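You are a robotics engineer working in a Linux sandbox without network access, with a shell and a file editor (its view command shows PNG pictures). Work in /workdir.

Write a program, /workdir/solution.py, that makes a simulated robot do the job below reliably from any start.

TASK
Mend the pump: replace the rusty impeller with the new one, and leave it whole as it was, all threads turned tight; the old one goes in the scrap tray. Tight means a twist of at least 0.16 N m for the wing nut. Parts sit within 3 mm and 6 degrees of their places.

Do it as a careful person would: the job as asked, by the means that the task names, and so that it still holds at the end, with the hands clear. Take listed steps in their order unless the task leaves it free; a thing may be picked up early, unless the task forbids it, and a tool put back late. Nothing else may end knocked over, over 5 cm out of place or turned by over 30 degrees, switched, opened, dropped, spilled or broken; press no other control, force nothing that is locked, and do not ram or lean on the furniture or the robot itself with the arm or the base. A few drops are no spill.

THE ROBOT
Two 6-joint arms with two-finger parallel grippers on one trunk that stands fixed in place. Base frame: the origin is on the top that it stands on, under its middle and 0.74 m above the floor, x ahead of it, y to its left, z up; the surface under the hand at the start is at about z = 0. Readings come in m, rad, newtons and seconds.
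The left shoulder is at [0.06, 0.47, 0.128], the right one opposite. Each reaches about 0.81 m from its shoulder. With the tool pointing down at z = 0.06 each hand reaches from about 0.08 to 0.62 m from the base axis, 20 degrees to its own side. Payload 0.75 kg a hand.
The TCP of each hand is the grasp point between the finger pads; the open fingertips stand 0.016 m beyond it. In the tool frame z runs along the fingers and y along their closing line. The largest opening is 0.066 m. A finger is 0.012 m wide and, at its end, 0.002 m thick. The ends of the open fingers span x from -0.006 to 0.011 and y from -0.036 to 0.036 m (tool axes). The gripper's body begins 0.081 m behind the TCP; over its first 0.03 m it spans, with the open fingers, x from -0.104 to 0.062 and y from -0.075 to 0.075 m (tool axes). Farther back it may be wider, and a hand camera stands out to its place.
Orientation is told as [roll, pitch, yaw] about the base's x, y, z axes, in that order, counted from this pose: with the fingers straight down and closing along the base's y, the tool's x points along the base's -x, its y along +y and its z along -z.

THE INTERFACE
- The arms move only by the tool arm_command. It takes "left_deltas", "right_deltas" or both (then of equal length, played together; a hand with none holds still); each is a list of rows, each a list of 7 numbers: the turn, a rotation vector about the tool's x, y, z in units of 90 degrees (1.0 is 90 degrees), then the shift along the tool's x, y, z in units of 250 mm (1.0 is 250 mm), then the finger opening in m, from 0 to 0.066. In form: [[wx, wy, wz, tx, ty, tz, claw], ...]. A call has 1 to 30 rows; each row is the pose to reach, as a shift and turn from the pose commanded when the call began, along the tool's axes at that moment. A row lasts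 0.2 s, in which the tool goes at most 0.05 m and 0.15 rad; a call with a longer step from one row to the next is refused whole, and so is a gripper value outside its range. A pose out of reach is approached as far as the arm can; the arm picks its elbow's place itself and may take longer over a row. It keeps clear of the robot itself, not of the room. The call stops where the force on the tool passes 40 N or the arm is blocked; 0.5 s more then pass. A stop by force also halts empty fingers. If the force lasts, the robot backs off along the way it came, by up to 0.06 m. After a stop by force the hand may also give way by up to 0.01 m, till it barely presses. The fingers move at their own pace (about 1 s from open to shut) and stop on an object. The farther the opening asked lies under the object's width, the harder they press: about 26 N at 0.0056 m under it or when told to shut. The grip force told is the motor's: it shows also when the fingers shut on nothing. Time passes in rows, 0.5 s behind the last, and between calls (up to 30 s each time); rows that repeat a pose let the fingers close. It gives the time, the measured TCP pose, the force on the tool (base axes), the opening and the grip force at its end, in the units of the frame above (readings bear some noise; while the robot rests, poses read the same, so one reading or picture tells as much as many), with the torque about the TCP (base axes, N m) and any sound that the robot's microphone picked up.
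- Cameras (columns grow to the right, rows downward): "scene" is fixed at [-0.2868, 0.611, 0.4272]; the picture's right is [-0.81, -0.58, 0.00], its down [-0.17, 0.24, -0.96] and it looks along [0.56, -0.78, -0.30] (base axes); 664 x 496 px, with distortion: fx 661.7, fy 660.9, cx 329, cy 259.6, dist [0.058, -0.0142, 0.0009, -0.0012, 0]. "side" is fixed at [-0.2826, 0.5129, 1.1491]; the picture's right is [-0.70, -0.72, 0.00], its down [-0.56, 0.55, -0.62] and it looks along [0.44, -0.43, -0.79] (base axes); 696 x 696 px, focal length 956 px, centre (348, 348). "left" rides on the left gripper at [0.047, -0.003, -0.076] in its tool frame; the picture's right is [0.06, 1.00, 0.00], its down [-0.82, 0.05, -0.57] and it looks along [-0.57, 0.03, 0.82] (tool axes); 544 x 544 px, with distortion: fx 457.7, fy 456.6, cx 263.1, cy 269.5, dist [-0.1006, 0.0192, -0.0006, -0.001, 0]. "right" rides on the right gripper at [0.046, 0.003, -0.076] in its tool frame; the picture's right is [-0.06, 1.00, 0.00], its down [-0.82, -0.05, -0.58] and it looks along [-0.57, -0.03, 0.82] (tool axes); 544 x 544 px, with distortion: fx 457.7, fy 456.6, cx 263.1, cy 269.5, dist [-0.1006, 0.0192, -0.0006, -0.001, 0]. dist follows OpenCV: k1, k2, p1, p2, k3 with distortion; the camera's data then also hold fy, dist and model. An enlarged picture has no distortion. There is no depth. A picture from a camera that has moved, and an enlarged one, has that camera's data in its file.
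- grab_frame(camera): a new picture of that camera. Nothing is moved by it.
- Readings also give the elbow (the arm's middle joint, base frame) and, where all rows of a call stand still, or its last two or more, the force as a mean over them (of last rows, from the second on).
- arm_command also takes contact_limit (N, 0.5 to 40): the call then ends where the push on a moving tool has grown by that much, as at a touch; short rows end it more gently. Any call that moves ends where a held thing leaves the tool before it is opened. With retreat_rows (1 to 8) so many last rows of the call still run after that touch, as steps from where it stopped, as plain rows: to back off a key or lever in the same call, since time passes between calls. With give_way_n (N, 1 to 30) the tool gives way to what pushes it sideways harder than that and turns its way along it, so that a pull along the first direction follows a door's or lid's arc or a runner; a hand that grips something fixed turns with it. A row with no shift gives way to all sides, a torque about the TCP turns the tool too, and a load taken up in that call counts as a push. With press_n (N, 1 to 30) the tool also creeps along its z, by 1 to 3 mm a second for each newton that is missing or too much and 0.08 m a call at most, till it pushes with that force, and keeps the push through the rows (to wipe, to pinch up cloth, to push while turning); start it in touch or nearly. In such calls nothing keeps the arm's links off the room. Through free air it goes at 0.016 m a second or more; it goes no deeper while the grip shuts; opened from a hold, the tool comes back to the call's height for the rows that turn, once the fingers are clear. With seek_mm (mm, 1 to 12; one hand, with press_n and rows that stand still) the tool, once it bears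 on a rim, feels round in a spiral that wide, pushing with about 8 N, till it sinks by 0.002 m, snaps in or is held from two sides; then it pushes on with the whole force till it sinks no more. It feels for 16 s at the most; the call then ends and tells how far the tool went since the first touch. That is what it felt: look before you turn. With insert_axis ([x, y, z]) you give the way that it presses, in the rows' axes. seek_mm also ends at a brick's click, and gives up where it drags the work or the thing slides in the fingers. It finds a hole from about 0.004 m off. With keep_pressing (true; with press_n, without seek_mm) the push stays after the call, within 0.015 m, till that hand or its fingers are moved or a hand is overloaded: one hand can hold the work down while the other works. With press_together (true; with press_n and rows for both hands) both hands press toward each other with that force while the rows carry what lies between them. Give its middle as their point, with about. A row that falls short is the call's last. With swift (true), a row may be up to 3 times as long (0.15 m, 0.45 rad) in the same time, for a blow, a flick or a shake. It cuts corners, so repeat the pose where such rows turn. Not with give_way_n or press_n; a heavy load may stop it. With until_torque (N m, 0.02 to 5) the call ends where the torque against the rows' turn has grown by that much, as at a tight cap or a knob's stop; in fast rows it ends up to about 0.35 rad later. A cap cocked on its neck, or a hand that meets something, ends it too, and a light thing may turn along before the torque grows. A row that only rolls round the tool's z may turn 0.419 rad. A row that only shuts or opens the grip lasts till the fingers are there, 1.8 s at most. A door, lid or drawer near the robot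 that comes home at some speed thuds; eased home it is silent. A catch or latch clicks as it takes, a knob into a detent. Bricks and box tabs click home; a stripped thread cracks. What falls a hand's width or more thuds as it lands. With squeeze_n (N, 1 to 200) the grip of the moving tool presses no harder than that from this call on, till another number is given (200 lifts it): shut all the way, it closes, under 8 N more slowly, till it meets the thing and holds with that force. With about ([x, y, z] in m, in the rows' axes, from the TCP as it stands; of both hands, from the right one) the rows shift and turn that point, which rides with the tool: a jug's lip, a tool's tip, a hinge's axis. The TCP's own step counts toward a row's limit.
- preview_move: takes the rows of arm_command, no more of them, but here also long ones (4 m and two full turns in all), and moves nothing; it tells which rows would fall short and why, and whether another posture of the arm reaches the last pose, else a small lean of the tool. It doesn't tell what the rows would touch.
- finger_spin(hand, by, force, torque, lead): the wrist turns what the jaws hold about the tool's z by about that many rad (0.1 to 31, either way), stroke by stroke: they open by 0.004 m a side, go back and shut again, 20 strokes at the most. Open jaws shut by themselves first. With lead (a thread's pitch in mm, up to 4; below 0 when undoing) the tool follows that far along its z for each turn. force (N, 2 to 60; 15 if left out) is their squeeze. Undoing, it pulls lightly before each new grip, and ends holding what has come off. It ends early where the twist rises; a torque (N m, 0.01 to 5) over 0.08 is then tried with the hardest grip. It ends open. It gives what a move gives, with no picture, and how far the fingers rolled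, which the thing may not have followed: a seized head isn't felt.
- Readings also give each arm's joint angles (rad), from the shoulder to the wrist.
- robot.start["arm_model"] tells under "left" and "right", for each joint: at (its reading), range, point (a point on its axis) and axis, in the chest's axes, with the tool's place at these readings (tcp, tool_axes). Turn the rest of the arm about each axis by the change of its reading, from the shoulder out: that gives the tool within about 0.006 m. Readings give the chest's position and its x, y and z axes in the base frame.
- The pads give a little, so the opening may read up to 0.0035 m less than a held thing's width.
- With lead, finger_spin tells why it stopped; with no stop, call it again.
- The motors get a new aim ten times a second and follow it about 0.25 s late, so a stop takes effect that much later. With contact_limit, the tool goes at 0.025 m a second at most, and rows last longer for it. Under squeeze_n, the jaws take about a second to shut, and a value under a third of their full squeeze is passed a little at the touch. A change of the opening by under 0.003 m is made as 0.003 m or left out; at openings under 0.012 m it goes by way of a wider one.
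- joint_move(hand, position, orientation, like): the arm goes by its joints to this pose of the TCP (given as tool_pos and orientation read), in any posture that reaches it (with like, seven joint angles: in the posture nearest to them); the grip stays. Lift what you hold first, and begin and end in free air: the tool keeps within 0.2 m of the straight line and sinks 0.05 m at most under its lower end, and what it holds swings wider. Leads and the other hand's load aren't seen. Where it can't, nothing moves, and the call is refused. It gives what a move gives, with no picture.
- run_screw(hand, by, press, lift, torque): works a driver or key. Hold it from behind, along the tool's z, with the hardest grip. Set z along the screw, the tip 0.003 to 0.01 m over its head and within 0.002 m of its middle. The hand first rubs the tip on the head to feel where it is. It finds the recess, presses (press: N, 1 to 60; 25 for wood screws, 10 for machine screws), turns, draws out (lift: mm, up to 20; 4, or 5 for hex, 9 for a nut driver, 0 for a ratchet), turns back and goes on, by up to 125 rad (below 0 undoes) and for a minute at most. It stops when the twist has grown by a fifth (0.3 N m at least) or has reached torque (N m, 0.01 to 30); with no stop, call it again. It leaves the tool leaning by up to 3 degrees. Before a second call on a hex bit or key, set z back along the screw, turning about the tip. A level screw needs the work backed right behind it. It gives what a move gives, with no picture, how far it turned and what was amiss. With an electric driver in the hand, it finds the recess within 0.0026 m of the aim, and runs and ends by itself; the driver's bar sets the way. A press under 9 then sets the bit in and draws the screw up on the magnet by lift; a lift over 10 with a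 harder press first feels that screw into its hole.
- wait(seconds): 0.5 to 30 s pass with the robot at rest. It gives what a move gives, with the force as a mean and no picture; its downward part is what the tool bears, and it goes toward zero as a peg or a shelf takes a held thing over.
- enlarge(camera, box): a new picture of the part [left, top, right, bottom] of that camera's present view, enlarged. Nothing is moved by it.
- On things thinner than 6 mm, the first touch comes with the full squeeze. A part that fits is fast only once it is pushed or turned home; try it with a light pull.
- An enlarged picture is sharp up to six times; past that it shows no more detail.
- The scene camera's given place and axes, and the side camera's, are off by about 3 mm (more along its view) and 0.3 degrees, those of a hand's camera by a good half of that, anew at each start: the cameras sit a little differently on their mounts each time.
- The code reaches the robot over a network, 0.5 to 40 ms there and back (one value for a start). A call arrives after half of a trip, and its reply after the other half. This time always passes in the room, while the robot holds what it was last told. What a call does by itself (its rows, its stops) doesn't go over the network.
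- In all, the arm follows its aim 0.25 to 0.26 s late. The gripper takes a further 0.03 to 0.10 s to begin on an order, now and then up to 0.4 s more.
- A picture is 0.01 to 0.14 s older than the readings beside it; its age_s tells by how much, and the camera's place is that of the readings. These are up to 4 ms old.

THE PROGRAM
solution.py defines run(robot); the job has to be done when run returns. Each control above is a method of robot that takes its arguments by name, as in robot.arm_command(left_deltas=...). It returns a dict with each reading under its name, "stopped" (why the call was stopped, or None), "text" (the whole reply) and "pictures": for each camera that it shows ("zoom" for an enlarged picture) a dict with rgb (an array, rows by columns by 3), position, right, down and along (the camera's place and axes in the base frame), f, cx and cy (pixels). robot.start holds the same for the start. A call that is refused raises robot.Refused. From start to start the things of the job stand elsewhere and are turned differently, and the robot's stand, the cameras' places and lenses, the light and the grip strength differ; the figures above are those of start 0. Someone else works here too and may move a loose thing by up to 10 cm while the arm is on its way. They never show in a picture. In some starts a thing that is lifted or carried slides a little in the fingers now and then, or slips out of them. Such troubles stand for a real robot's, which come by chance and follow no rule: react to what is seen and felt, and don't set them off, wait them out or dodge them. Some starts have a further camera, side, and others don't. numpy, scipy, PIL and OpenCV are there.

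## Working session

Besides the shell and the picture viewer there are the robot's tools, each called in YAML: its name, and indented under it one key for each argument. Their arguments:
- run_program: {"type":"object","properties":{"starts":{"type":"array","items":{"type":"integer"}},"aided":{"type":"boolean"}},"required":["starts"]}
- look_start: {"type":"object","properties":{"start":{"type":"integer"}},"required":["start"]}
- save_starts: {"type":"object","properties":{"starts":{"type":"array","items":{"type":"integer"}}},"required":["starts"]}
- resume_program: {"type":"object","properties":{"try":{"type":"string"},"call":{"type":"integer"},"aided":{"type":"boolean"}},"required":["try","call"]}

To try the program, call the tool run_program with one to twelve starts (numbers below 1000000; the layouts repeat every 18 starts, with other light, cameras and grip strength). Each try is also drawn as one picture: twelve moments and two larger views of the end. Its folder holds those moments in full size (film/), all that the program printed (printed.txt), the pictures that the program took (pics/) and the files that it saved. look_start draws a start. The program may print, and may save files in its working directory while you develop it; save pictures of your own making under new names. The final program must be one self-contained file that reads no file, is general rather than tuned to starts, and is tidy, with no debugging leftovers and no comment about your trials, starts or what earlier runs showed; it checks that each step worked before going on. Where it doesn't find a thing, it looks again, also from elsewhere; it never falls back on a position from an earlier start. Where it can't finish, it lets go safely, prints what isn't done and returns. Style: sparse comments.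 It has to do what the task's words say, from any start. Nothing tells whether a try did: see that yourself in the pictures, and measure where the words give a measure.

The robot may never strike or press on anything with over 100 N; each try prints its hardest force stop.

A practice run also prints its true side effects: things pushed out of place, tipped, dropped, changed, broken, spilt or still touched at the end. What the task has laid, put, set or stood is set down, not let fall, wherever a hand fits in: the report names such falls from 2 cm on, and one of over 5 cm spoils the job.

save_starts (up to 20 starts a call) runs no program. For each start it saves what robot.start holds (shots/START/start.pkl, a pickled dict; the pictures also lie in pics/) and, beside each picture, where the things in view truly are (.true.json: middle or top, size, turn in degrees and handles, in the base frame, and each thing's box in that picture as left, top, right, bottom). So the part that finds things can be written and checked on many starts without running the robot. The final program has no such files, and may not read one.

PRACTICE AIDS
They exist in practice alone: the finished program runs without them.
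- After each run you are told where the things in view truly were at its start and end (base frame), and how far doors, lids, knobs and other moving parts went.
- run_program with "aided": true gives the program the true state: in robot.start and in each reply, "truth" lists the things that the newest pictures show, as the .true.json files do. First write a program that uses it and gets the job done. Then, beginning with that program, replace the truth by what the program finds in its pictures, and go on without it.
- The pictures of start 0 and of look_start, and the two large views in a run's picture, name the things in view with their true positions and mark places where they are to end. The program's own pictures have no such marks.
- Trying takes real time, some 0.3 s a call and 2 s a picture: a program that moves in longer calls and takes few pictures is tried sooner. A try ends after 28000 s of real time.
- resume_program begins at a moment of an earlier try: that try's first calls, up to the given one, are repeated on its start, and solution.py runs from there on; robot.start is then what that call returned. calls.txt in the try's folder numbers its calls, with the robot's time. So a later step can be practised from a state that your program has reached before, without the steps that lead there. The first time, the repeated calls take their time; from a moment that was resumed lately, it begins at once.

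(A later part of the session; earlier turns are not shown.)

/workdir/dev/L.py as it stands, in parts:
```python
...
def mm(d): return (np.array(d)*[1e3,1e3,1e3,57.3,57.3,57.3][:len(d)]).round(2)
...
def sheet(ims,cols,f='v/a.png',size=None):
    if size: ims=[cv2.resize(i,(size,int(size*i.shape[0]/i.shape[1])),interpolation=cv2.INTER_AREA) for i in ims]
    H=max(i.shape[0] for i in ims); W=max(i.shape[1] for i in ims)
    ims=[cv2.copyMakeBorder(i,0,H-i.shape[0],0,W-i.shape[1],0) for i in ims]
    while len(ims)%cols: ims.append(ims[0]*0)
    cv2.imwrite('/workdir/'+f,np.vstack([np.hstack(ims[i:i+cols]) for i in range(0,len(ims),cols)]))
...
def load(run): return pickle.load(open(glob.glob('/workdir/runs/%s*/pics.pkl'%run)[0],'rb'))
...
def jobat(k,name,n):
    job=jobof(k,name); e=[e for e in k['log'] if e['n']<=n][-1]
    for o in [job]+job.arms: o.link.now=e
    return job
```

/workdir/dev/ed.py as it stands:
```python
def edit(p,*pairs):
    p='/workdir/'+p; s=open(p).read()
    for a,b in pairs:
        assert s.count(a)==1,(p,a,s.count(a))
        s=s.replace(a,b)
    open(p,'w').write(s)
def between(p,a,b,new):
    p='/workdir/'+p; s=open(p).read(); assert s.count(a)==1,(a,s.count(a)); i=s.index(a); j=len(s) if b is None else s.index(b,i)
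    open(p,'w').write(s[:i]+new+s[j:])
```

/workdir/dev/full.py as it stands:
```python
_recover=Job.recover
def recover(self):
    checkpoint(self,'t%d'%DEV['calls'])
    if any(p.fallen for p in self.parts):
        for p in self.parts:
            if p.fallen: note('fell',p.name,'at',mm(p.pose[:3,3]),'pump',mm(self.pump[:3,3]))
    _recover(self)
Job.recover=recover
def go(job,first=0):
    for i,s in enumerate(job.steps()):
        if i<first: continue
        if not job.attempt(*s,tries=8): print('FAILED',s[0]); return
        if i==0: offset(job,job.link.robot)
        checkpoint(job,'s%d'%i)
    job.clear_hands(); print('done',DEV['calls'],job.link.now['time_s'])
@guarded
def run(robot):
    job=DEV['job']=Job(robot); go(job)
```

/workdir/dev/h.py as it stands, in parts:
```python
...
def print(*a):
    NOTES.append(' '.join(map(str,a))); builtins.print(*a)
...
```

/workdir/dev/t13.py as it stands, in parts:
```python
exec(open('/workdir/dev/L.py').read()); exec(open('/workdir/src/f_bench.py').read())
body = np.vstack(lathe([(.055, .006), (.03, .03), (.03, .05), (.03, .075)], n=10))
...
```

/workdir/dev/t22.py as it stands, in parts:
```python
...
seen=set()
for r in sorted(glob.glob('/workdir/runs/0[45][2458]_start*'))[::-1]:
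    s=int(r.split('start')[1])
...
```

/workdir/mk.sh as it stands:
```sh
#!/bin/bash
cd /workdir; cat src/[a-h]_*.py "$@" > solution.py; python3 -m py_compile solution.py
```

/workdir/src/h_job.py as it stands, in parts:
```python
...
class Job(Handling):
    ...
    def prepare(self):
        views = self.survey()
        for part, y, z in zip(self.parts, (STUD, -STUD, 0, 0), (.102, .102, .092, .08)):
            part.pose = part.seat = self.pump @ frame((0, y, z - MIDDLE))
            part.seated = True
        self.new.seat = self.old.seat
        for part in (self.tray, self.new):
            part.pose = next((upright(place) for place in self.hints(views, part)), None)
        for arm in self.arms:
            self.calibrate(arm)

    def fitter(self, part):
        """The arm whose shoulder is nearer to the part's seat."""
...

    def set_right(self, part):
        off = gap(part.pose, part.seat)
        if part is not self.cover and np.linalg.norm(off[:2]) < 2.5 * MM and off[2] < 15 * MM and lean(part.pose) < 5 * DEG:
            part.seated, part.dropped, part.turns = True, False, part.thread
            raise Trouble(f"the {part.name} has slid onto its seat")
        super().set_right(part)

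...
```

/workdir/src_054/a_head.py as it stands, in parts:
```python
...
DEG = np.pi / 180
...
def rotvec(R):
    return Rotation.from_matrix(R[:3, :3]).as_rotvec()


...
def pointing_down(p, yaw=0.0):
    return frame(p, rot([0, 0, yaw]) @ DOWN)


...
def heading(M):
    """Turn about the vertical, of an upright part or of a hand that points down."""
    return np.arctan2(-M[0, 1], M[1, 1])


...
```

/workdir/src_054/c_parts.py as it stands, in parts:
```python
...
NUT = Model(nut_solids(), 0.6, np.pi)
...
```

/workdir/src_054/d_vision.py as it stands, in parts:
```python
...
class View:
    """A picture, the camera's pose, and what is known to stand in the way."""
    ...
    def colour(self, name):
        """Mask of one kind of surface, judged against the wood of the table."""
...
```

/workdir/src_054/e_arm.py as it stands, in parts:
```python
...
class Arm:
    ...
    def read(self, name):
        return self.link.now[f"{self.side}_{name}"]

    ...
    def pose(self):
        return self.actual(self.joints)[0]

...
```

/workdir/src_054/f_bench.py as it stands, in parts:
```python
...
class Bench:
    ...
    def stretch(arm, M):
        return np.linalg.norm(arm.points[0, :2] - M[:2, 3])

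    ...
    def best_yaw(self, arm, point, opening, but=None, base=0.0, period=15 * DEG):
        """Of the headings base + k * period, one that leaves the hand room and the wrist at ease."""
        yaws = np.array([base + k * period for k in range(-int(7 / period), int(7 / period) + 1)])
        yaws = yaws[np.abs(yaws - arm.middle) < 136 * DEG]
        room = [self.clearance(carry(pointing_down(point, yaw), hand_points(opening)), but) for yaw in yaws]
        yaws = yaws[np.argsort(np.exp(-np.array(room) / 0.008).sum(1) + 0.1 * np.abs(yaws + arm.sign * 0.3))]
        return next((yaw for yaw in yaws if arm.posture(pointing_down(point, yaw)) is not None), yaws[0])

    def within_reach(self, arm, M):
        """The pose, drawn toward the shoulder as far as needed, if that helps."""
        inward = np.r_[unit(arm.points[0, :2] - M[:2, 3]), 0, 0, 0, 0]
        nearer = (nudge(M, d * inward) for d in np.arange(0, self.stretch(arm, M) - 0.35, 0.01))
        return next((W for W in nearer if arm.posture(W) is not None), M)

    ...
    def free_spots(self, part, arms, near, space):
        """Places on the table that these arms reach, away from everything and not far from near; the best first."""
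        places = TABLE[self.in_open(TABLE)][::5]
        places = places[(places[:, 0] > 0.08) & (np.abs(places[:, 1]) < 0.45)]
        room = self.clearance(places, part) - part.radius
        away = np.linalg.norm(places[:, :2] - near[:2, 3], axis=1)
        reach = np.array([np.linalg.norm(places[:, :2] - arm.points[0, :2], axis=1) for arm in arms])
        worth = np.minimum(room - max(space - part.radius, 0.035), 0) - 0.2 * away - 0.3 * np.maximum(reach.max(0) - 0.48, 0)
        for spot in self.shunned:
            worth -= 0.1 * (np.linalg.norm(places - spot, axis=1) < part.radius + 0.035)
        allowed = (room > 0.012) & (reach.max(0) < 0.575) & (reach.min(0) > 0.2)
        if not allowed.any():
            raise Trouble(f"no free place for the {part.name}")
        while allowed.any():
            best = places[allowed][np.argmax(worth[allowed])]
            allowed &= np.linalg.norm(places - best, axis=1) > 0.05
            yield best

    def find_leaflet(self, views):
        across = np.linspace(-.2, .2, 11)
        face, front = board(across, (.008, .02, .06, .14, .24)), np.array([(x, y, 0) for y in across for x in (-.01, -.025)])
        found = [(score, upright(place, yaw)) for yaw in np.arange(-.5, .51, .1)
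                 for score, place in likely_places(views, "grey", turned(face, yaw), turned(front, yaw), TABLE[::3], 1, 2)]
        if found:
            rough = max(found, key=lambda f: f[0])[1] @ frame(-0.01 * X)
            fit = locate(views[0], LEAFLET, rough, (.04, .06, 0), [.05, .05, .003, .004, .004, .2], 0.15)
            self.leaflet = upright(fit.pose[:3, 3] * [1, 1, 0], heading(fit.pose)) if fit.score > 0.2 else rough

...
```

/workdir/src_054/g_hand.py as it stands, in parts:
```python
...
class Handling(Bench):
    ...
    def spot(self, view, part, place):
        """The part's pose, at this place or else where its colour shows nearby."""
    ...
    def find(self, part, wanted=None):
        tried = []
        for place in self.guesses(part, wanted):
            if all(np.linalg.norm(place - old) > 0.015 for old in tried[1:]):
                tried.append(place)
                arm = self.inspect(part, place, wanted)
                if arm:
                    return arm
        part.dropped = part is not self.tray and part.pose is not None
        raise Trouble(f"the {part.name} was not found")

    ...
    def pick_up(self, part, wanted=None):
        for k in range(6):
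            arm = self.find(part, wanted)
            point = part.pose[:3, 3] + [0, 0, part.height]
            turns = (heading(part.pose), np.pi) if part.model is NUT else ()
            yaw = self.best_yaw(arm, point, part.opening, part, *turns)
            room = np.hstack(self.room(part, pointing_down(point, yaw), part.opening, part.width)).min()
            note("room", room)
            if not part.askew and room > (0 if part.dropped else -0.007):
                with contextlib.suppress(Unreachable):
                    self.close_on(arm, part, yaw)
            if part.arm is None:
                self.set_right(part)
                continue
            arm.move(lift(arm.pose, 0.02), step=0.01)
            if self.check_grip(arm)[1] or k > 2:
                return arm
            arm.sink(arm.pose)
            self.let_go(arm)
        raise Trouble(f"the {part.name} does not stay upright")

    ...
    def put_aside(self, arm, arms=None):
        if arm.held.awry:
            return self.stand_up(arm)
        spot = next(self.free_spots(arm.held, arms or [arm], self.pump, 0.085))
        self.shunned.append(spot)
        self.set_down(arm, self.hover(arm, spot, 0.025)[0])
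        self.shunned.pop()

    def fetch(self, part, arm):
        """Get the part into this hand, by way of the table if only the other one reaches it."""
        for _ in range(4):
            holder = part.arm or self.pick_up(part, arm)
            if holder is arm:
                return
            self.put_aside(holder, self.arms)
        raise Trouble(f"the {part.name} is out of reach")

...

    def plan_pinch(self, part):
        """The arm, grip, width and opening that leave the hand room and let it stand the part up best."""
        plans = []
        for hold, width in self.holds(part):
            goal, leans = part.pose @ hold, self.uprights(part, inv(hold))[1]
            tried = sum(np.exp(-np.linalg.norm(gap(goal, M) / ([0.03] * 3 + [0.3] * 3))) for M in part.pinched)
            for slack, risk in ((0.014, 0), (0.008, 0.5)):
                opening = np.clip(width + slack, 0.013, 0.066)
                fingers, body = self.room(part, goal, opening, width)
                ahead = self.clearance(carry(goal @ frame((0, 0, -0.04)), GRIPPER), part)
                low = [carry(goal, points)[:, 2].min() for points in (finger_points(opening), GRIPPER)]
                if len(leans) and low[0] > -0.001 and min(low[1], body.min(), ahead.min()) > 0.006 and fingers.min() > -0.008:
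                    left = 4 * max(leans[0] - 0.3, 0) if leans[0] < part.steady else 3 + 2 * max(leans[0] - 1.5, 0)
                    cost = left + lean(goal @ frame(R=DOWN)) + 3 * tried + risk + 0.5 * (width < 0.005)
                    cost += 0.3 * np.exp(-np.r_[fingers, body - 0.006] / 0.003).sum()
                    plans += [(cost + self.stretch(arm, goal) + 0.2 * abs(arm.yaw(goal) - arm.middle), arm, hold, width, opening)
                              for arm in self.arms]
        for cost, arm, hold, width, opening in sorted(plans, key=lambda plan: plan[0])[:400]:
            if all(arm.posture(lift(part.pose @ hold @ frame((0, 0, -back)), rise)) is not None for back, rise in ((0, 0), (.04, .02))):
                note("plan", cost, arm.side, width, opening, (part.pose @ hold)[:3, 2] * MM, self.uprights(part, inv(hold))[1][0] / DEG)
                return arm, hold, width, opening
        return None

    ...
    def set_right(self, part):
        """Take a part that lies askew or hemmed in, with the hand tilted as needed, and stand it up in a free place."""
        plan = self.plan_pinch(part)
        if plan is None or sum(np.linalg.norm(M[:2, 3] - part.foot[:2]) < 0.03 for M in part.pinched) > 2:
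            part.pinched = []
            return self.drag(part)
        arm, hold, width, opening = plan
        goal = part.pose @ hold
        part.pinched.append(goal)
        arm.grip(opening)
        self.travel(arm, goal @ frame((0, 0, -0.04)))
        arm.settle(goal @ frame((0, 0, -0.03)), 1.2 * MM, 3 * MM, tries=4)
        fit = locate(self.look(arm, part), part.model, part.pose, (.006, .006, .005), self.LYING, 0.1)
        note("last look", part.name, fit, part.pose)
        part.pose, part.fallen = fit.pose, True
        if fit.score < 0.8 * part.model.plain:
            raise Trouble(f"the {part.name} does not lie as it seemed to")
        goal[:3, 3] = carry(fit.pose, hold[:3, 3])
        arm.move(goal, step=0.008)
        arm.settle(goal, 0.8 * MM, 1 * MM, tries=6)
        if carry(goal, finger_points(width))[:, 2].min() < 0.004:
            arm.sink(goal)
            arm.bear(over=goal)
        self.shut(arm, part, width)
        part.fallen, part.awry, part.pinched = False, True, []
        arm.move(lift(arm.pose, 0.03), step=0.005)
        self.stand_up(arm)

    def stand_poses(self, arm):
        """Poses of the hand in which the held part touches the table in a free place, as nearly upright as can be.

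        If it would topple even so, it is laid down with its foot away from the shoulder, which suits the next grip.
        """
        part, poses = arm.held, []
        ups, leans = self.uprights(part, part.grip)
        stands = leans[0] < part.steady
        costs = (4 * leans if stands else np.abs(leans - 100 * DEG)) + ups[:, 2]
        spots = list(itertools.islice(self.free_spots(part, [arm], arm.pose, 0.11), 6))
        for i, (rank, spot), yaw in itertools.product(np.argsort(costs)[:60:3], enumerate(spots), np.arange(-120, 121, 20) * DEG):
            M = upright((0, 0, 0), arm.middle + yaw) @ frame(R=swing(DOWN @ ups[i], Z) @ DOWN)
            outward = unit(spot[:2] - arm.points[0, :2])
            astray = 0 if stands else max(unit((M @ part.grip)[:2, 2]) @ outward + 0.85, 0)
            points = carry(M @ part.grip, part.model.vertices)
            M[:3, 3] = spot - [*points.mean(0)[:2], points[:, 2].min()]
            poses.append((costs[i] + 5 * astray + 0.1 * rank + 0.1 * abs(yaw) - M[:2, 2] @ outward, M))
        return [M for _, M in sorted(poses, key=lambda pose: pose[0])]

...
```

```bash
cd /workdir && python3 - <<'P'
exec(open('dev/ed.py').read())
between('src/f_bench.py','''        while allowed.any():
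            best =''','''    def find_leaflet''','''        spots = []
        while allowed.any() and len(spots) < 8:
            best = np.argmax(np.where(allowed, worth, -np.inf))
            allowed &= np.linalg.norm(places - places[best], axis=1) > 0.05
            cramped = max(0.003 - min(self.grip_room(arm, part, places[best])[1] for arm in arms), 0)
            spots.append((worth[best] - 8 * cramped, places[best]))
        return [spot for _, spot in sorted(spots, key=lambda spot: -spot[0])]

''')
edit('src/f_bench.py',('''    def within_reach(self''','''    def grip_room(self, arm, part, place, *turns):
        """The heading for a grip from above on a part that stands at this place, and the room that it leaves the hand."""
        point = place + [0, 0, part.height]
        yaw = self.best_yaw(arm, point, part.opening, part, *turns)
        return yaw, np.hstack(self.room(part, pointing_down(point, yaw), part.opening, part.width)).min()

    def within_reach(self'''))
edit('src/g_hand.py',('''            point = part.pose[:3, 3] + [0, 0, part.height]
            turns = (heading(part.pose), np.pi) if part.model is NUT else ()
            yaw = self.best_yaw(arm, point, part.opening, part, *turns)
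            room = np.hstack(self.room(part, pointing_down(point, yaw), part.opening, part.width)).min()
''','''            turns = (heading(part.pose), np.pi) if part.model is NUT else ()
            yaw, room = self.grip_room(arm, part, part.pose[:3, 3], *turns)
'''),('''                self.set_right(part)
                continue''','''                self.set_right(part, wanted)
                continue'''),
('spot = next(self.free_spots(arm.held, arms or [arm], self.pump, 0.085))','spot = self.free_spots(arm.held, arms or [arm], self.pump, 0.085)[0]'),
('spots = list(itertools.islice(self.free_spots(part, [arm], arm.pose, 0.11), 6))','spots = self.free_spots(part, [arm], arm.pose, 0.11)[:6]'),
('''        for _ in range(4):
            holder = part.arm or self.pick_up(part, arm)
            if holder is arm:
                return
            self.put_aside(holder, self.arms)
''','''        tried = []
        for _ in range(4):
            holder = part.arm or self.pick_up(part, arm)
            if holder is arm:
                return
            self.shunned += tried
            self.put_aside(holder, self.arms)
            tried = [part.foot]
'''),
('def plan_pinch(self, part):','def plan_pinch(self, part, wanted):'),
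('''                    plans += [(cost + self.stretch(arm, goal) + 0.2 * abs(arm.yaw(goal) - arm.middle), arm, hold, width, opening)
                              for arm in self.arms]
''','''                    for arm in self.arms:
                        strain = self.stretch(arm, goal) + 0.2 * abs(arm.yaw(goal) - arm.middle)
                        plans.append((cost + strain - 0.5 * (arm is wanted), arm, hold, width, opening))
'''),
('def set_right(self, part):','def set_right(self, part, wanted):'),
('plan = self.plan_pinch(part)','plan = self.plan_pinch(part, wanted)'))
edit('src/h_job.py',('def set_right(self, part):','def set_right(self, part, wanted):'),('super().set_right(part)','super().set_right(part, wanted)'))
P
sed -i 's/0\[45\]\[2458\]/0[45][24578]/' dev/t22.py; python3 dev/t22.py | cut -c1-110; grep -c "missed the rusty" runs/04[3-8]*/printed.txt runs/05*/printed.txt | grep -v ':0'
python3 - <<'P'
exec(open('/workdir/dev/L.py').read())
k=load('055_start104')[1]
for e in k['log']:
    if e['n'] in (365,366,367,386,387,388,389,390,391,392,396,397,398,399,415,416,433,434) and 'pose' in e and 'right' in e['pose']:
        M=e['pose']['right']; print(e['n'],mm(M[:3,3]-k['pump'][:3,3]+[0,0,.02]),mm(np.r_[0,0,0,rotvec(M[:3,:3]@pointing_down((0,0,0),heading(M))[:3,:3].T)])[3:],round(heading(M)/DEG),e['right_width'],e['right_grip_force'],e['right_contact_force'])
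P
```

```text
2 pump [264. -57.] HO    (132,4):4/4 (132,-50):15/15 (96,40):-6/-6 0.2s
14 pump [266. -49.] HO    (378,4):20/3 (108,4):-11/-7 0.2s
17 pump [168.  45.]       (228,-74):12/12 (90,-68):-3/-3 0.2s
12 pump [258.  50.]    HN (132,-50):15/17 (138,4):9/9 (102,-92):13/13 (198,-56):3/3 (162,-92):39/37 (348,-26):
6 pump [264.  52.]    HN (138,-44):17/17 (144,10):14/14 (114,-92):21/21 (168,-86):38/34 0.3s
5 pump [308.   1.]       (108,-98):21/21 (186,-86):27/27 (102,46):-3/-3 (108,-44):-7/-7 0.3s
8 pump [314.  52.]    HN (198,10):17/17 (102,-86):9/9 (120,-8):-4/-4 (96,58):-13/-13 0.3s
1 pump [262. -53.] HO    (138,-14):8/8 (384,-2):12/12 (222,64):3/3 (84,58):-6/-6 0.3s
0 pump [308.  -3.]       (186,-38):23/23 (132,-50):15/15 (96,-92):8/8 (102,100):18/18 (162,94):26/26 (108,-2):
16 pump [309.  -1.]       (108,-86):13/13 (114,100):21/24 (198,-44):18/18 (198,88):23/23 (102,-20):-11/-7 (96,
15 pump [309.  -5.]       (204,-20):3/3 (102,94):14/14 (204,70):8/8 0.2s
13 pump [312.  -3.]       (198,-26):11/11 (126,-38):7/7 (90,100):10/10 (216,70):16/16 (96,-80):1/1 (108,10):-6
11 pump [208.   0.]       (90,-104):13/13 (324,34):17/3 (90,76):-7/-7 (102,10):-10/-6 (102,-50):-11/-3 0.4s
10 pump [256.  46.]       (126,4):1/1 (150,58):3/3 (90,58):-7/-7 (84,-56):-8/-8 0.3s
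9 pump [259.  48.]       (120,34):-0/-0 (90,76):-7/-7 0.2s
runs/054_start104/printed.txt:1
runs/054_start110/printed.txt:1
runs/055_start104/printed.txt:2
365 [ 0.28 -0.54 35.73] [-0.36  0.07  0.  ] -26 0.0265 0.2 [1.8, 3.4, 11.3]
366 [-0.12  0.26 36.04] [-0.1   0.08 -0.  ] -26 0.0173 26.9 [-0.2, 0.7, 6.9]
367 [ 0.28  1.31 36.12] [-2.39  1.15  0.  ] -26 0.0173 27.1 [-8.7, -16.4, -11.2]
386 [-1.03 -1.44 44.69] [ 2.27 -1.22 -0.  ] -26 0.0173 26.9 [9.2, 19.6, -4.8]
387 [ 0.46  1.86 46.77] [-1.81  0.76  0.  ] -26 0.0173 27.0 [-8.6, -18.1, -10.5]
388 [ 0.07  0.99 46.95] [-0.34  0.11  0.  ] -26 0.0173 27.1 [3.0, 6.3, -4.9]
389 [ 0.07  0.79 46.96] [-0.1   0.08 -0.  ] -26 0.0173 26.9 [2.8, 6.2, 3.5]
390 [ 0.47  1.1  46.17] [0.05 0.01 0.  ] -26 0.0265 0.1 [3.0, 5.4, -0.5]
391 [ 0.27 -0.18 43.66] [-0.2  -0.13  0.  ] -26 0.0265 0.1 [1.5, 1.9, 0.9]
392 [ 0.07  0.13 42.46] [-0.09 -0.18  0.  ] -26 0.0265 0.6 [-0.3, 0.6, 4.0]
396 [-0.43 -1.06 40.44] [-0.3  -0.09  0.  ] -26 0.0265 0.5 [0.1, -0.6, 8.1]
397 [-0.43 -1.06 40.44] [-0.3  -0.09  0.  ] -26 0.0265 0.4 [-0.5, -0.3, 8.2]
398 [-0.43 -0.26 40.15] [-0.15 -0.03  0.  ] -26 0.0204 27.4 [0.4, 0.5, 9.3]
399 [-0.73 -1.36 39.73] [-0.46  0.11  0.  ] -26 0.0258 0.0 [-1.1, -1.1, 7.2]
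415 [-0.72 -0.65 39.03] [-0.31  0.17 -0.  ] -26 0.0258 0.0 [-0.3, -0.5, 7.0]
416 [-0.22  0.24 39.24] [-0.16  0.1  -0.  ] -26 0.0204 27.5 [-0.5, 0.0, 8.2]
433 [ 0.78 -0.37 39.65] [-0.1  -0.05  0.  ] -26 0.0265 0.1 [1.3, 2.4, 12.6]
434 [ 0.28 -0.16 39.05] [-0.08 -0.    0.  ] -26 0.0173 27.0 [0.7, 1.6, 10.0]
```

```bash
cd /workdir && grep -E "twist|tight at|==== s(9|1[0-3])" runs/055_start104/notes.txt | cut -c1-60 | tr '\n' ';' | sed 's/twist //g'; echo; python3 - <<'P'
import pickle,glob,numpy as np
fr=[]
for r in sorted(glob.glob('/workdir/runs/05[25]_*/pics.pkl')):
    k=pickle.load(open(r,'rb'))[1]
    a=k['states'].get('s8'); 
    if not a: continue
    t=[]
    for e in k['log']:
        if e['n']>a[0] and e['k'].get('until_torque') and not e['stopped']:
            s='left' if 'left_deltas' in e['k'] else 'right'; t.append(e[s+'_torque'][2])
    print(r.split('/')[3],'free-turn reading: median %.2f max %.2f'%(np.median(t),max(t)))
P
./mk.sh dev/h.py dev/full.py && python3 -c "import solution"
```

```text
[1114] 0.3100 12.0741;[1115] 0.4000 9.6682;[1116] 0.4900 7.6615;[1117] 0.5500 5.1979;[1117] tight at 0.0416;[1120] ==== s9, t=1658;[1230] 0.3100 104.4296;[1231] 0.4300 102.5960;[1232] 0.4400 100.5906;[1233] 0.4500 97.7829;[1234] 0.5100 96.2359;[1234] tight at 0.2868;[1237] ==== s10, t=1810;[1254] 0.4400 1.8689;[1255] 0.5400 -0.0248;[1255] tight at -0.0743;[1258] ==== s11, t=1837;[1274] 0.4200 104.7024;[1275] 0.5400 102.8114;[1275] tight at -0.0756;[1278] ==== s12, t=1864;[1284] ==== s13, t=1880;
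052_start44 free-turn reading: median 0.08 max 0.16
052_start53 free-turn reading: median 0.06 max 0.29
052_start56 free-turn reading: median 0.08 max 0.11
052_start59 free-turn reading: median 0.07 max 0.22
052_start60 free-turn reading: median 0.08 max 0.17
052_start66 free-turn reading: median 0.08 max 0.25
052_start71 free-turn reading: median 0.06 max 0.29
055_start104 free-turn reading: median 0.08 max 0.23
055_start110 free-turn reading: median 0.07 max 0.18
```

run_program:
  starts: [104,122,140,38,109,127,120,114]
  aided: true

```text
start 104: the program ran to its end; ended at 1077 s after 867 calls; force stops 0; side effects: none; picture: runs/056_start104/film.png
truly, at the start (base frame, m): new impeller middle [0.171, -0.005, 0.014], turned 34.0 degrees; pump cover middle [0.26, -0.053, 0.109], turned -90.0 degrees; wing nut middle [0.26, 0.005, 0.113], turned -90.0 degrees; wing nut middle [0.26, -0.111, 0.113], turned -90.0 degrees; scrap top [0.242, 0.119, 0.004], turned -101.0 degrees; scrap tray middle [0.242, 0.119, 0.014], turned -101.0 degrees; pump leaflet middle [0.537, 0.045, 0.133], turned -89.0 degrees
truly, at the end (base frame, m): new impeller middle [0.26, -0.053, 0.094], turned 90.0 degrees; pump cover middle [0.259, -0.053, 0.109], turned -90.0 degrees; wing nut middle [0.26, 0.005, 0.113], turned -69.0 degrees; wing nut middle [0.26, -0.111, 0.113], turned 36.0 degrees; rusty impeller middle [0.242, 0.116, 0.018], turned -21.0 degrees; scrap top [0.242, 0.119, 0.004], turned -101.0 degrees; scrap tray middle [0.242, 0.119, 0.014], turned -101.0 degrees; tool battery middle [0.28, 0.74, 0.168], turned -90.0 degrees
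[417] STOP stopped in row 13 (right hand): the held thing left the tool; the comm
While trying to put the rusty impeller in the scrap tray: the rusty impeller slipped out of the fingers
[475] STOP stopped in row 5 (right hand): the held thing left the tool; the comma
While trying to fit the new impeller: the new impeller slipped out of the fingers
done 867 1077.3

start 122: the program ran to its end; ended at 1009 s after 805 calls; force stops 0; side effects: none; picture: runs/056_start122/film.png
truly, at the start (base frame, m): new impeller middle [0.171, -0.005, 0.014], turned 34.0 degrees; pump cover middle [0.26, -0.053, 0.109], turned -90.0 degrees; wing nut middle [0.26, 0.005, 0.113], turned -90.0 degrees; wing nut middle [0.26, -0.111, 0.113], turned -90.0 degrees; scrap top [0.242, 0.119, 0.004], turned -101.0 degrees; scrap tray middle [0.242, 0.119, 0.014], turned -101.0 degrees; pump leaflet middle [0.537, 0.045, 0.133], turned -89.0 degrees
truly, at the end (base frame, m): new impeller middle [0.26, -0.053, 0.094], turned 89.0 degrees; pump cover middle [0.26, -0.053, 0.109], turned -90.0 degrees; wing nut middle [0.26, 0.005, 0.113], turned -72.0 degrees; wing nut middle [0.26, -0.111, 0.113], turned 31.0 degrees; rusty impeller middle [0.242, 0.116, 0.018], turned -38.0 degrees; scrap top [0.242, 0.119, 0.004], turned -101.0 degrees; scrap tray middle [0.242, 0.119, 0.014], turned -101.0 degrees; tool battery middle [0.28, 0.74, 0.168], turned -90.0 degrees
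done 805 1009.1

start 140: the program ran to its end; ended at 1028 s after 754 calls; force stops 0; side effects: none; picture: runs/056_start140/film.png
truly, at the start (base frame, m): new impeller middle [0.171, -0.005, 0.014], turned 34.0 degrees; pump cover middle [0.26, -0.053, 0.109], turned -90.0 degrees; wing nut middle [0.26, 0.005, 0.113], turned -90.0 degrees; wing nut middle [0.26, -0.111, 0.113], turned -90.0 degrees; rusty impeller middle [0.26, -0.053, 0.094], turned -90.0 degrees; scrap top [0.242, 0.119, 0.004], turned -101.0 degrees; scrap tray middle [0.242, 0.119, 0.014], turned -101.0 degrees; pump leaflet middle [0.537, 0.045, 0.133], turned -89.0 degrees
truly, at the end (base frame, m): new impeller middle [0.26, -0.053, 0.094], turned 150.0 degrees; pump cover middle [0.26, -0.053, 0.109], turned -90.0 degrees; wing nut middle [0.26, 0.005, 0.113], turned -70.0 degrees; wing nut middle [0.26, -0.111, 0.113], turned 42.0 degrees; rusty impeller middle [0.242, 0.117, 0.018], turned 132.0 degrees; scrap top [0.242, 0.119, 0.004], turned -101.0 degrees; scrap tray middle [0.242, 0.119, 0.014], turned -101.0 degrees
done 754 1028.4

start 38: the program ran to its end; ended at 1062 s after 828 calls; force stops 0; side effects: none; picture: runs/056_start38/film.png
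truly, at the start (base frame, m): new impeller middle [0.282, -0.158, 0.014], turned 107.0 degrees; pump cover middle [0.26, -0.053, 0.109], turned -90.0 degrees; wing nut middle [0.26, 0.005, 0.113], turned -90.0 degrees; wing nut middle [0.26, -0.111, 0.113], turned -90.0 degrees; rusty impeller middle [0.26, -0.053, 0.094], turned -90.0 degrees; scrap top [0.171, 0.138, 0.004], turned -105.0 degrees; scrap tray middle [0.171, 0.138, 0.014], turned -105.0 degrees; pump leaflet middle [0.477, -0.063, 0.133], turned -101.0 degrees
truly, at the end (base frame, m): new impeller middle [0.26, -0.053, 0.094], turned 30.0 degrees; pump cover middle [0.26, -0.053, 0.109], turned -90.0 degrees; wing nut middle [0.26, 0.005, 0.113], turned -63.0 degrees; wing nut middle [0.26, -0.111, 0.113], turned 38.0 degrees; rusty impeller middle [0.17, 0.136, 0.018], turned 35.0 degrees; scrap top [0.171, 0.138, 0.004], turned -105.0 degrees; scrap tray middle [0.171, 0.138, 0.014], turned -105.0 degrees; tool battery middle [0.28, 0.74, 0.168], turned -90.0 degrees; pump leaflet middle [0.477, -0.063, 0.133], turned -101.0 degrees
While trying to put the rusty impeller in the scrap tray: the rusty impeller is no longer where it was
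done 828 1062.2

start 109: the program ran to its end; ended at 1000 s after 757 calls; force stops 0; side effects: none; picture: runs/056_start109/film.png
truly, at the start (base frame, m): new impeller middle [0.395, -0.327, 0.014], turned 28.0 degrees; pump cover middle [0.26, -0.053, 0.109], turned -90.0 degrees; wing nut middle [0.26, 0.005, 0.113], turned -90.0 degrees; wing nut middle [0.26, -0.111, 0.113], turned -90.0 degrees; rusty impeller middle [0.26, -0.053, 0.094], turned -90.0 degrees; scrap top [0.265, 0.163, 0.004], turned -22.0 degrees; scrap tray middle [0.265, 0.163, 0.014], turned -22.0 degrees; pump leaflet middle [0.565, 0.075, 0.133], turned -91.0 degrees
truly, at the end (base frame, m): new impeller middle [0.26, -0.053, 0.094], turned 30.0 degrees; pump cover middle [0.26, -0.053, 0.109], turned -90.0 degrees; wing nut middle [0.26, 0.005, 0.113], turned -63.0 degrees; wing nut middle [0.26, -0.111, 0.113], turned 36.0 degrees; rusty impeller middle [0.266, 0.163, 0.018], turned -5.0 degrees; scrap top [0.265, 0.163, 0.004], turned -22.0 degrees; scrap tray middle [0.265, 0.163, 0.014], turned -22.0 degrees; tool battery middle [0.28, 0.74, 0.168], turned -90.0 degrees
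While trying to fit the cover: the cover is no longer where it was
done 757 1000.1

start 127: the program ran to its end; ended at 1001 s after 785 calls; force stops 0; side effects: none; picture: runs/056_start127/film.png
truly, at the start (base frame, m): new impeller middle [0.395, -0.327, 0.014], turned 28.0 degrees; pump cover middle [0.26, -0.053, 0.109], turned -90.0 degrees; wing nut middle [0.26, 0.005, 0.113], turned -90.0 degrees; wing nut middle [0.26, -0.111, 0.113], turned -90.0 degrees; rusty impeller middle [0.26, -0.053, 0.094], turned -90.0 degrees; scrap top [0.265, 0.163, 0.004], turned -22.0 degrees; scrap tray middle [0.265, 0.163, 0.014], turned -22.0 degrees; pump leaflet middle [0.565, 0.075, 0.133], turned -91.0 degrees
truly, at the end (base frame, m): new impeller middle [0.26, -0.053, 0.094], turned 30.0 degrees; pump cover middle [0.26, -0.053, 0.109], turned -90.0 degrees; wing nut middle [0.26, 0.005, 0.113], turned -65.0 degrees; wing nut middle [0.26, -0.111, 0.113], turned 30.0 degrees; rusty impeller middle [0.265, 0.161, 0.018], turned -4.0 degrees; scrap top [0.265, 0.163, 0.004], turned -22.0 degrees; scrap tray middle [0.265, 0.163, 0.014], turned -22.0 degrees; tool battery middle [0.28, 0.74, 0.168], turned -90.0 degrees
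done 785 1001.2

start 120: the program ran to its end; ended at 1013 s after 815 calls; force stops 0; side effects: none; picture: runs/056_start120/film.png
truly, at the start (base frame, m): new impeller middle [0.332, -0.186, 0.014], turned -106.0 degrees; pump cover middle [0.26, 0.047, 0.109], turned -90.0 degrees; wing nut middle [0.26, 0.105, 0.113], turned -90.0 degrees; wing nut middle [0.26, -0.011, 0.113], turned -90.0 degrees; rusty impeller middle [0.26, 0.047, 0.094], turned -90.0 degrees; scrap top [0.21, 0.21, 0.004], turned 153.0 degrees; scrap tray middle [0.21, 0.21, 0.014], turned 153.0 degrees; pump leaflet middle [0.524, 0.171, 0.133], turned -80.0 degrees
truly, at the end (base frame, m): new impeller middle [0.26, 0.047, 0.094], turned -150.0 degrees; pump cover middle [0.26, 0.047, 0.109], turned -90.0 degrees; wing nut middle [0.26, 0.105, 0.113], turned -85.0 degrees; wing nut middle [0.26, -0.011, 0.113], turned 47.0 degrees; rusty impeller middle [0.212, 0.209, 0.018], turned -84.0 degrees; scrap top [0.21, 0.21, 0.004], turned 153.0 degrees; scrap tray middle [0.21, 0.21, 0.014], turned 153.0 degrees; pump leaflet middle [0.524, 0.171, 0.133], turned -80.0 degrees
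done 815 1013.3

start 114: the program ran to its end; ended at 81 s after 50 calls; force stops 0; side effects: none; picture: runs/056_start114/film.png
truly, at the start (base frame, m): new impeller middle [0.426, -0.166, 0.014], turned 174.0 degrees; pump cover middle [0.26, 0.047, 0.109], turned -90.0 degrees; wing nut middle [0.26, 0.105, 0.113], turned -90.0 degrees; wing nut middle [0.26, -0.011, 0.113], turned -90.0 degrees; rusty impeller middle [0.26, 0.047, 0.094], turned -90.0 degrees; scrap top [0.261, 0.18, 0.004], turned 156.0 degrees; pump leaflet middle [0.48, 0.173, 0.133], turned -81.0 degrees; scrap tray middle [0.261, 0.18, 0.014], turned 156.0 degrees
truly, at the end (base frame, m): new impeller middle [0.426, -0.166, 0.014], turned 174.0 degrees; pump cover middle [0.26, 0.047, 0.109], turned -90.0 degrees; wing nut middle [0.26, 0.105, 0.113], turned -90.0 degrees; wing nut middle [0.26, -0.011, 0.113], turned -90.0 degrees; rusty impeller middle [0.26, 0.047, 0.094], turned -90.0 degrees; scrap top [0.261, 0.18, 0.004], turned 156.0 degrees; scrap tray middle [0.261, 0.18, 0.014], turned 156.0 degrees; pump leaflet middle [0.48, 0.173, 0.133], turned -81.0 degrees
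While trying to find the pump: the right hand has no clear way
While trying to find the pump: the right hand has no clear way
While trying to find the pump: the right hand has no clear way
While trying to find the pump: the right hand has no clear way
While trying to find the pump: the right hand has no clear way
While trying to find the pump: the right hand has no clear way
While trying to find the pump: the right hand has no clear way
While trying to find the pump: the right hand has no clear way
FAILED find the pump
```

```bash
cd /workdir; cut -c1-140 runs/056_start114/notes.txt | head -50; python3 - <<'P'
exec(open('/workdir/dev/L.py').read())
P_,k=load('056_start114')
print(list(k['states']))
n=list(k['states'])[0]
job=jobat(k,n,k['states'][n][0])
print('pump',job.pump[:3,3],heading(job.pump)/DEG,'leaflet',job.leaflet[:3,3],heading(job.leaflet)/DEG)
for a in job.arms: print(a.side,a.pose[:3,3],a.yaw()/DEG)
for p in job.parts: print(p.name,None if p.pose is None else p.pose[:3,3])
P
ls runs/056_start114/pics | head
```

```text
[5] calibrate left score 0.43 share 0.90 [ 1.   7.5 -0.2  1.8  0.  -2.5]
[5] fingers 0.6657 [ 0.7 -1.2 -1.3]
[7] calibrate left score 0.44 share 1.00 [-0.   0.8 -0.5  0.1  0.2 -0.2]
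[7] fingers 0.6533 [ 0.  0. -0.]
[9] calibrate left score 0.48 share 0.58 [-0.8 -0.3  0.2  0.3  0.  -0.1]
[9] fingers 0.6219 [-0.2  0.1  0.1]
[11] calibrate left score 0.44 share 0.61 [ 0.2  0.   0.3  0.  -0.2 -0. ]
[11] fingers 0.6321 [-0.3 -0.   0.1]
[13] calibrate left score 0.42 share 0.94 [-0.1  0.1 -0.2  0.2  0.  -0.1]
[13] fingers 0.6926 [-0.2 -0.  -0.1]
[15] detour -0.0337 [ 170. -200.  200.]
[15] detour -0.0337 [ 170. -300.  200.]
[15] detour -0.0337 [ 170. -100.  200.]
[15] detour -0.0337 [170.  -0. 200.]
While trying to find the pump: the right hand has no clear way
[15] ==== t15, t=30
[20] detour -0.0284 [ 170. -300.  200.]
[20] detour -0.0284 [ 170. -200.  200.]
[20] detour -0.0284 [ 170. -100.  200.]
[20] detour -0.0284 [170.  -0. 200.]
While trying to find the pump: the right hand has no clear way
[20] ==== t20, t=38
[25] detour -0.0284 [ 170. -300.  200.]
[25] detour -0.0284 [ 170. -200.  200.]
[25] detour -0.0284 [ 170. -100.  200.]
[25] detour -0.0284 [170.  -0. 200.]
While trying to find the pump: the right hand has no clear way
[25] ==== t25, t=45
[30] detour -0.0284 [ 170. -300.  200.]
[30] detour -0.0284 [ 170. -200.  200.]
[30] detour -0.0284 [ 170. -100.  200.]
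[30] detour -0.0284 [170.  -0. 200.]
While trying to find the pump: the right hand has no clear way
[30] ==== t30, t=52
[35] detour -0.0284 [ 170. -300.  200.]
[35] detour -0.0284 [ 170. -200.  200.]
[35] detour -0.0284 [ 170. -100.  200.]
[35] detour -0.0284 [170.  -0. 200.]
While trying to find the pump: the right hand has no clear way
[35] ==== t35, t=60
[40] detour -0.0284 [ 170. -300.  200.]
[40] detour -0.0284 [ 170. -200.  200.]
[40] detour -0.0284 [ 170. -100.  200.]
[40] detour -0.0284 [170.  -0. 200.]
While trying to find the pump: the right hand has no clear way
[40] ==== t40, t=67
[45] detour -0.0284 [ 170. -300.  200.]
[45] detour -0.0284 [ 170. -200.  200.]
[45] detour -0.0284 [ 170. -100.  200.]
[45] detour -0.0284 [170.  -0. 200.]
['t15', 't20', 't25', 't30', 't35', 't40', 't45']
pump [0.261 0.046 0.1  ] 0.023263804229978553 leaflet [ 0.093 -0.481  0.   ] 28.647889756541144
left [0.223 0.377 0.203] -0.46765911395551013
right [ 0.221 -0.379  0.221] -0.11455728191528018
left wing nut [0.261 0.104 0.102]
right wing nut [ 0.262 -0.012  0.102]
cover [0.261 0.046 0.092]
rusty impeller [0.261 0.046 0.08 ]
new impeller None
scrap tray [0.258 0.19  0.   ]
000_left.json
000_left.png
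000_right.json
000_right.png
000_scene.json
000_scene.png
000_side.json
000_side.png
006_left.json
006_left.png
```

View /workdir/runs/056_start114/pics/000_scene.png

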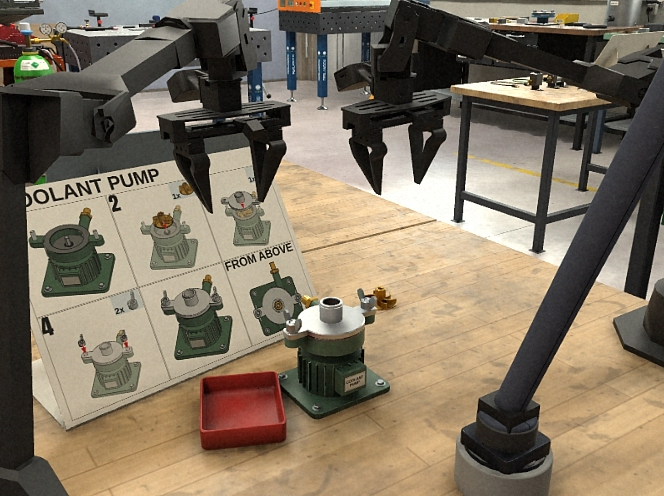

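```bash
cd /workdir && ls shots | tr '\n' ' '; cat dev/t19.py | head -40
```

```text
0 1 10 11 12 13 14 15 16 17 2 3 4 5 6 7 8 9 exec(open('/workdir/dev/L.py').read())
ims=[]
for run,cp in (('044_start12','t415'),('044_start17','t520')):
    L,k=load(run); job=jobof(k,cp); print(job.shunned,[(p.name,mm(p.pose[:3,3]),p.fallen) for p in job.parts],job.leaflet[:3,3])
    c=job.clearance(TABLE); ok=np.isin(np.arange(len(TABLE)),[i for i,_ in enumerate(TABLE)])
    im=(np.clip(c.reshape(-1,100)/0.12,0,1)*255).astype('u1'); im=cv2.applyColorMap(im,cv2.COLORMAP_JET); im[c.reshape(-1,100)<0]=0
    ims.append(cv2.resize(im,None,fx=4,fy=4,interpolation=0)[::-1])
sheet(ims,2)
```

save_starts:
  starts: [114,200,201,202,203,204,205,206,207,208,209,210,211,212,213,214,215,216,217,218]

```text
shots/114: start.pkl, pics/000_scene.true.json, pics/000_right.true.json, pics/000_left.true.json, pics/000_side.true.json
shots/200: start.pkl, pics/000_scene.true.json, pics/000_right.true.json, pics/000_left.true.json, pics/000_side.true.json
shots/201: start.pkl, pics/000_scene.true.json, pics/000_right.true.json, pics/000_left.true.json, pics/000_side.true.json
shots/202: start.pkl, pics/000_scene.true.json, pics/000_right.true.json, pics/000_left.true.json, pics/000_side.true.json
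shots/203: start.pkl, pics/000_scene.true.json, pics/000_right.true.json, pics/000_left.true.json, pics/000_side.true.json
shots/204: start.pkl, pics/000_scene.true.json, pics/000_right.true.json, pics/000_left.true.json, pics/000_side.true.json
shots/205: start.pkl, pics/000_scene.true.json, pics/000_right.true.json, pics/000_left.true.json, pics/000_side.true.json
shots/206: start.pkl, pics/000_scene.true.json, pics/000_right.true.json, pics/000_left.true.json, pics/000_side.true.json
shots/207: start.pkl, pics/000_scene.true.json, pics/000_right.true.json, pics/000_left.true.json, pics/000_side.true.json
shots/208: start.pkl, pics/000_scene.true.json, pics/000_right.true.json, pics/000_left.true.json, pics/000_side.true.json
shots/209: start.pkl, pics/000_scene.true.json, pics/000_right.true.json, pics/000_left.true.json, pics/000_side.true.json
shots/210: start.pkl, pics/000_scene.true.json, pics/000_right.true.json, pics/000_left.true.json, pics/000_side.true.json
shots/211: start.pkl, pics/000_scene.true.json, pics/000_right.true.json, pics/000_left.true.json, pics/000_side.true.json
shots/212: start.pkl, pics/000_scene.true.json, pics/000_right.true.json, pics/000_left.true.json, pics/000_side.true.json
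shots/213: start.pkl, pics/000_scene.true.json, pics/000_right.true.json, pics/000_left.true.json, pics/000_side.true.json
shots/214: start.pkl, pics/000_scene.true.json, pics/000_right.true.json, pics/000_left.true.json, pics/000_side.true.json
shots/215: start.pkl, pics/000_scene.true.json, pics/000_right.true.json, pics/000_left.true.json, pics/000_side.true.json
shots/216: start.pkl, pics/000_scene.true.json, pics/000_right.true.json, pics/000_left.true.json, pics/000_side.true.json
shots/217: start.pkl, pics/000_scene.true.json, pics/000_right.true.json, pics/000_left.true.json, pics/000_side.true.json
shots/218: start.pkl, pics/000_scene.true.json, pics/000_right.true.json, pics/000_left.true.json, pics/000_side.true.json
```

```bash
cd /workdir && cat > dev/t23.py <<'P'
exec(open('/workdir/dev/L.py').read())
ims=[]
for s in sys.argv[1:]:
    st=pickle.load(open('/workdir/shots/%s/start.pkl'%s,'rb'))
    for n in ('side','scene','left','right'):
        if n not in st['pictures']: continue
        v=View(st['pictures'][n]); im=v.rgb[:,:,::-1].copy(); m=v.colour('grey'); im[m]=im[m]*0.5+[127,0,127]; m=v.colour('wood'); im[m]=im[m]*0.7+[0,70,0]
        ims.append(im)
sheet(ims,4,size=400)
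P
python3 dev/t23.py 114; python3 -c "
import json
print([t for t in json.load(open('/workdir/shots/114/pics/000_side.true.json')) if 'leaf' in str(t)] or open('/workdir/shots/114/pics/000_side.true.json').read()[-700:])"; nproc
```

```text
 -0.011, 0.113], "size": [0.017, 0.039, 0.022], "yaw": -90.0, "tilt": 0, "foot_top_z": [0.102, 0.124], "box": [278, 384, 294, 414]}, {"name": "rusty impeller", "centre": [0.26, 0.047, 0.094], "size": [0.056, 0.056, 0.028], "yaw": -90.0, "tilt": 0, "foot_top_z": [0.08, 0.108]}, {"name": "scrap", "top": [0.261, 0.18, 0.004], "size": [0.108, 0.088], "yaw": 156.0}, {"name": "pump leaflet", "centre": [0.48, 0.173, 0.133], "size": [0.42, 0.193, 0.265], "yaw": -81.0, "tilt": 0, "foot_top_z": [0.0, 0.265], "box": [269, 471, 696, 696]}, {"name": "scrap tray", "centre": [0.261, 0.18, 0.014], "size": [0.12, 0.1, 0.028], "yaw": 156.0, "tilt": 0, "foot_top_z": [0.0, 0.028], "box": [397, 390, 497, 493]}]}
2
```

View /workdir/v/a.png

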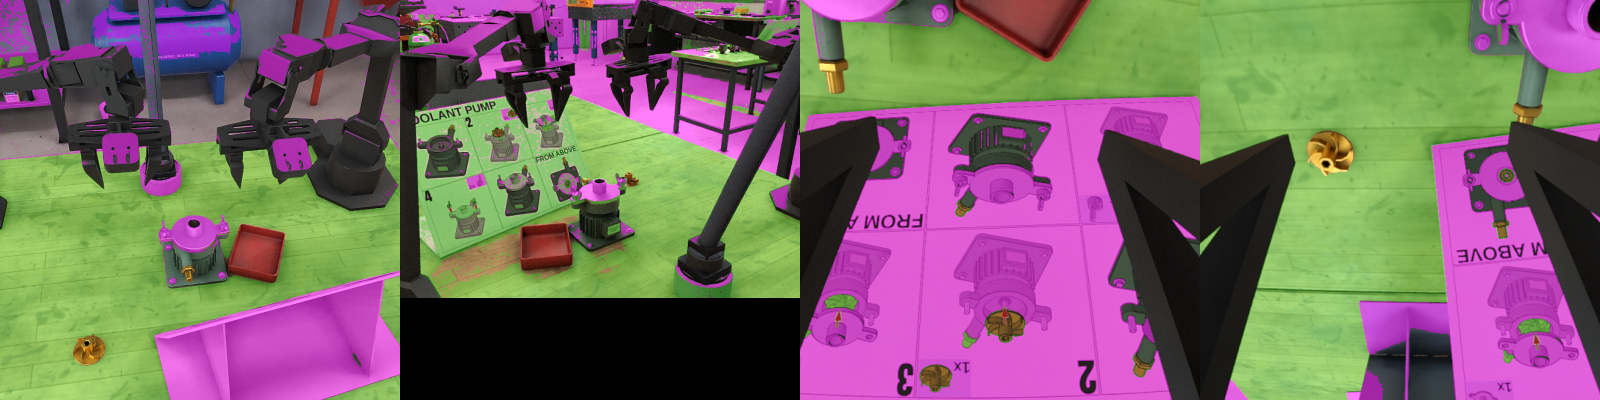

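save_starts:
  starts: [219,220,221,222,223,224,225,226,227,228,229,230,231,232,233,234,235,236,237,238]

```text
shots/219: start.pkl, pics/000_scene.true.json, pics/000_right.true.json, pics/000_left.true.json, pics/000_side.true.json
shots/220: start.pkl, pics/000_scene.true.json, pics/000_right.true.json, pics/000_left.true.json, pics/000_side.true.json
shots/221: start.pkl, pics/000_scene.true.json, pics/000_right.true.json, pics/000_left.true.json, pics/000_side.true.json
shots/222: start.pkl, pics/000_scene.true.json, pics/000_right.true.json, pics/000_left.true.json, pics/000_side.true.json
shots/223: start.pkl, pics/000_scene.true.json, pics/000_right.true.json, pics/000_left.true.json, pics/000_side.true.json
shots/224: start.pkl, pics/000_scene.true.json, pics/000_right.true.json, pics/000_left.true.json, pics/000_side.true.json
shots/225: start.pkl, pics/000_scene.true.json, pics/000_right.true.json, pics/000_left.true.json, pics/000_side.true.json
shots/226: start.pkl, pics/000_scene.true.json, pics/000_right.true.json, pics/000_left.true.json, pics/000_side.true.json
shots/227: start.pkl, pics/000_scene.true.json, pics/000_right.true.json, pics/000_left.true.json, pics/000_side.true.json
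shots/228: start.pkl, pics/000_scene.true.json, pics/000_right.true.json, pics/000_left.true.json, pics/000_side.true.json
shots/229: start.pkl, pics/000_scene.true.json, pics/000_right.true.json, pics/000_left.true.json, pics/000_side.true.json
shots/230: start.pkl, pics/000_scene.true.json, pics/000_right.true.json, pics/000_left.true.json, pics/000_side.true.json
shots/231: start.pkl, pics/000_scene.true.json, pics/000_right.true.json, pics/000_left.true.json, pics/000_side.true.json
shots/232: start.pkl, pics/000_scene.true.json, pics/000_right.true.json, pics/000_left.true.json, pics/000_side.true.json
shots/233: start.pkl, pics/000_scene.true.json, pics/000_right.true.json, pics/000_left.true.json, pics/000_side.true.json
shots/234: start.pkl, pics/000_scene.true.json, pics/000_right.true.json, pics/000_left.true.json, pics/000_side.true.json
shots/235: start.pkl, pics/000_scene.true.json, pics/000_right.true.json, pics/000_left.true.json, pics/000_side.true.json
shots/236: start.pkl, pics/000_scene.true.json, pics/000_right.true.json, pics/000_left.true.json, pics/000_side.true.json
shots/237: start.pkl, pics/000_scene.true.json, pics/000_right.true.json, pics/000_left.true.json, pics/000_side.true.json
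shots/238: start.pkl, pics/000_scene.true.json, pics/000_right.true.json, pics/000_left.true.json, pics/000_side.true.json
```

save_starts:
  starts: [239,240,241,242,243,244,245,246,247,248,249,250,251,252,253,254,255,256,257,258]

```text
shots/239: start.pkl, pics/000_scene.true.json, pics/000_right.true.json, pics/000_left.true.json, pics/000_side.true.json
shots/240: start.pkl, pics/000_scene.true.json, pics/000_right.true.json, pics/000_left.true.json, pics/000_side.true.json
shots/241: start.pkl, pics/000_scene.true.json, pics/000_right.true.json, pics/000_left.true.json, pics/000_side.true.json
shots/242: start.pkl, pics/000_scene.true.json, pics/000_right.true.json, pics/000_left.true.json, pics/000_side.true.json
shots/243: start.pkl, pics/000_scene.true.json, pics/000_right.true.json, pics/000_left.true.json, pics/000_side.true.json
shots/244: start.pkl, pics/000_scene.true.json, pics/000_right.true.json, pics/000_left.true.json, pics/000_side.true.json
shots/245: start.pkl, pics/000_scene.true.json, pics/000_right.true.json, pics/000_left.true.json, pics/000_side.true.json
shots/246: start.pkl, pics/000_scene.true.json, pics/000_right.true.json, pics/000_left.true.json, pics/000_side.true.json
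shots/247: start.pkl, pics/000_scene.true.json, pics/000_right.true.json, pics/000_left.true.json, pics/000_side.true.json
shots/248: start.pkl, pics/000_scene.true.json, pics/000_right.true.json, pics/000_left.true.json, pics/000_side.true.json
shots/249: start.pkl, pics/000_scene.true.json, pics/000_right.true.json, pics/000_left.true.json, pics/000_side.true.json
shots/250: start.pkl, pics/000_scene.true.json, pics/000_right.true.json, pics/000_left.true.json, pics/000_side.true.json
shots/251: start.pkl, pics/000_scene.true.json, pics/000_right.true.json, pics/000_left.true.json, pics/000_side.true.json
shots/252: start.pkl, pics/000_scene.true.json, pics/000_right.true.json, pics/000_left.true.json, pics/000_side.true.json
shots/253: start.pkl, pics/000_scene.true.json, pics/000_right.true.json, pics/000_left.true.json, pics/000_side.true.json
shots/254: start.pkl, pics/000_scene.true.json, pics/000_right.true.json, pics/000_left.true.json, pics/000_side.true.json
shots/255: start.pkl, pics/000_scene.true.json, pics/000_right.true.json, pics/000_left.true.json, pics/000_side.true.json
shots/256: start.pkl, pics/000_scene.true.json, pics/000_right.true.json, pics/000_left.true.json, pics/000_side.true.json
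shots/257: start.pkl, pics/000_scene.true.json, pics/000_right.true.json, pics/000_left.true.json, pics/000_side.true.json
shots/258: start.pkl, pics/000_scene.true.json, pics/000_right.true.json, pics/000_left.true.json, pics/000_side.true.json
```

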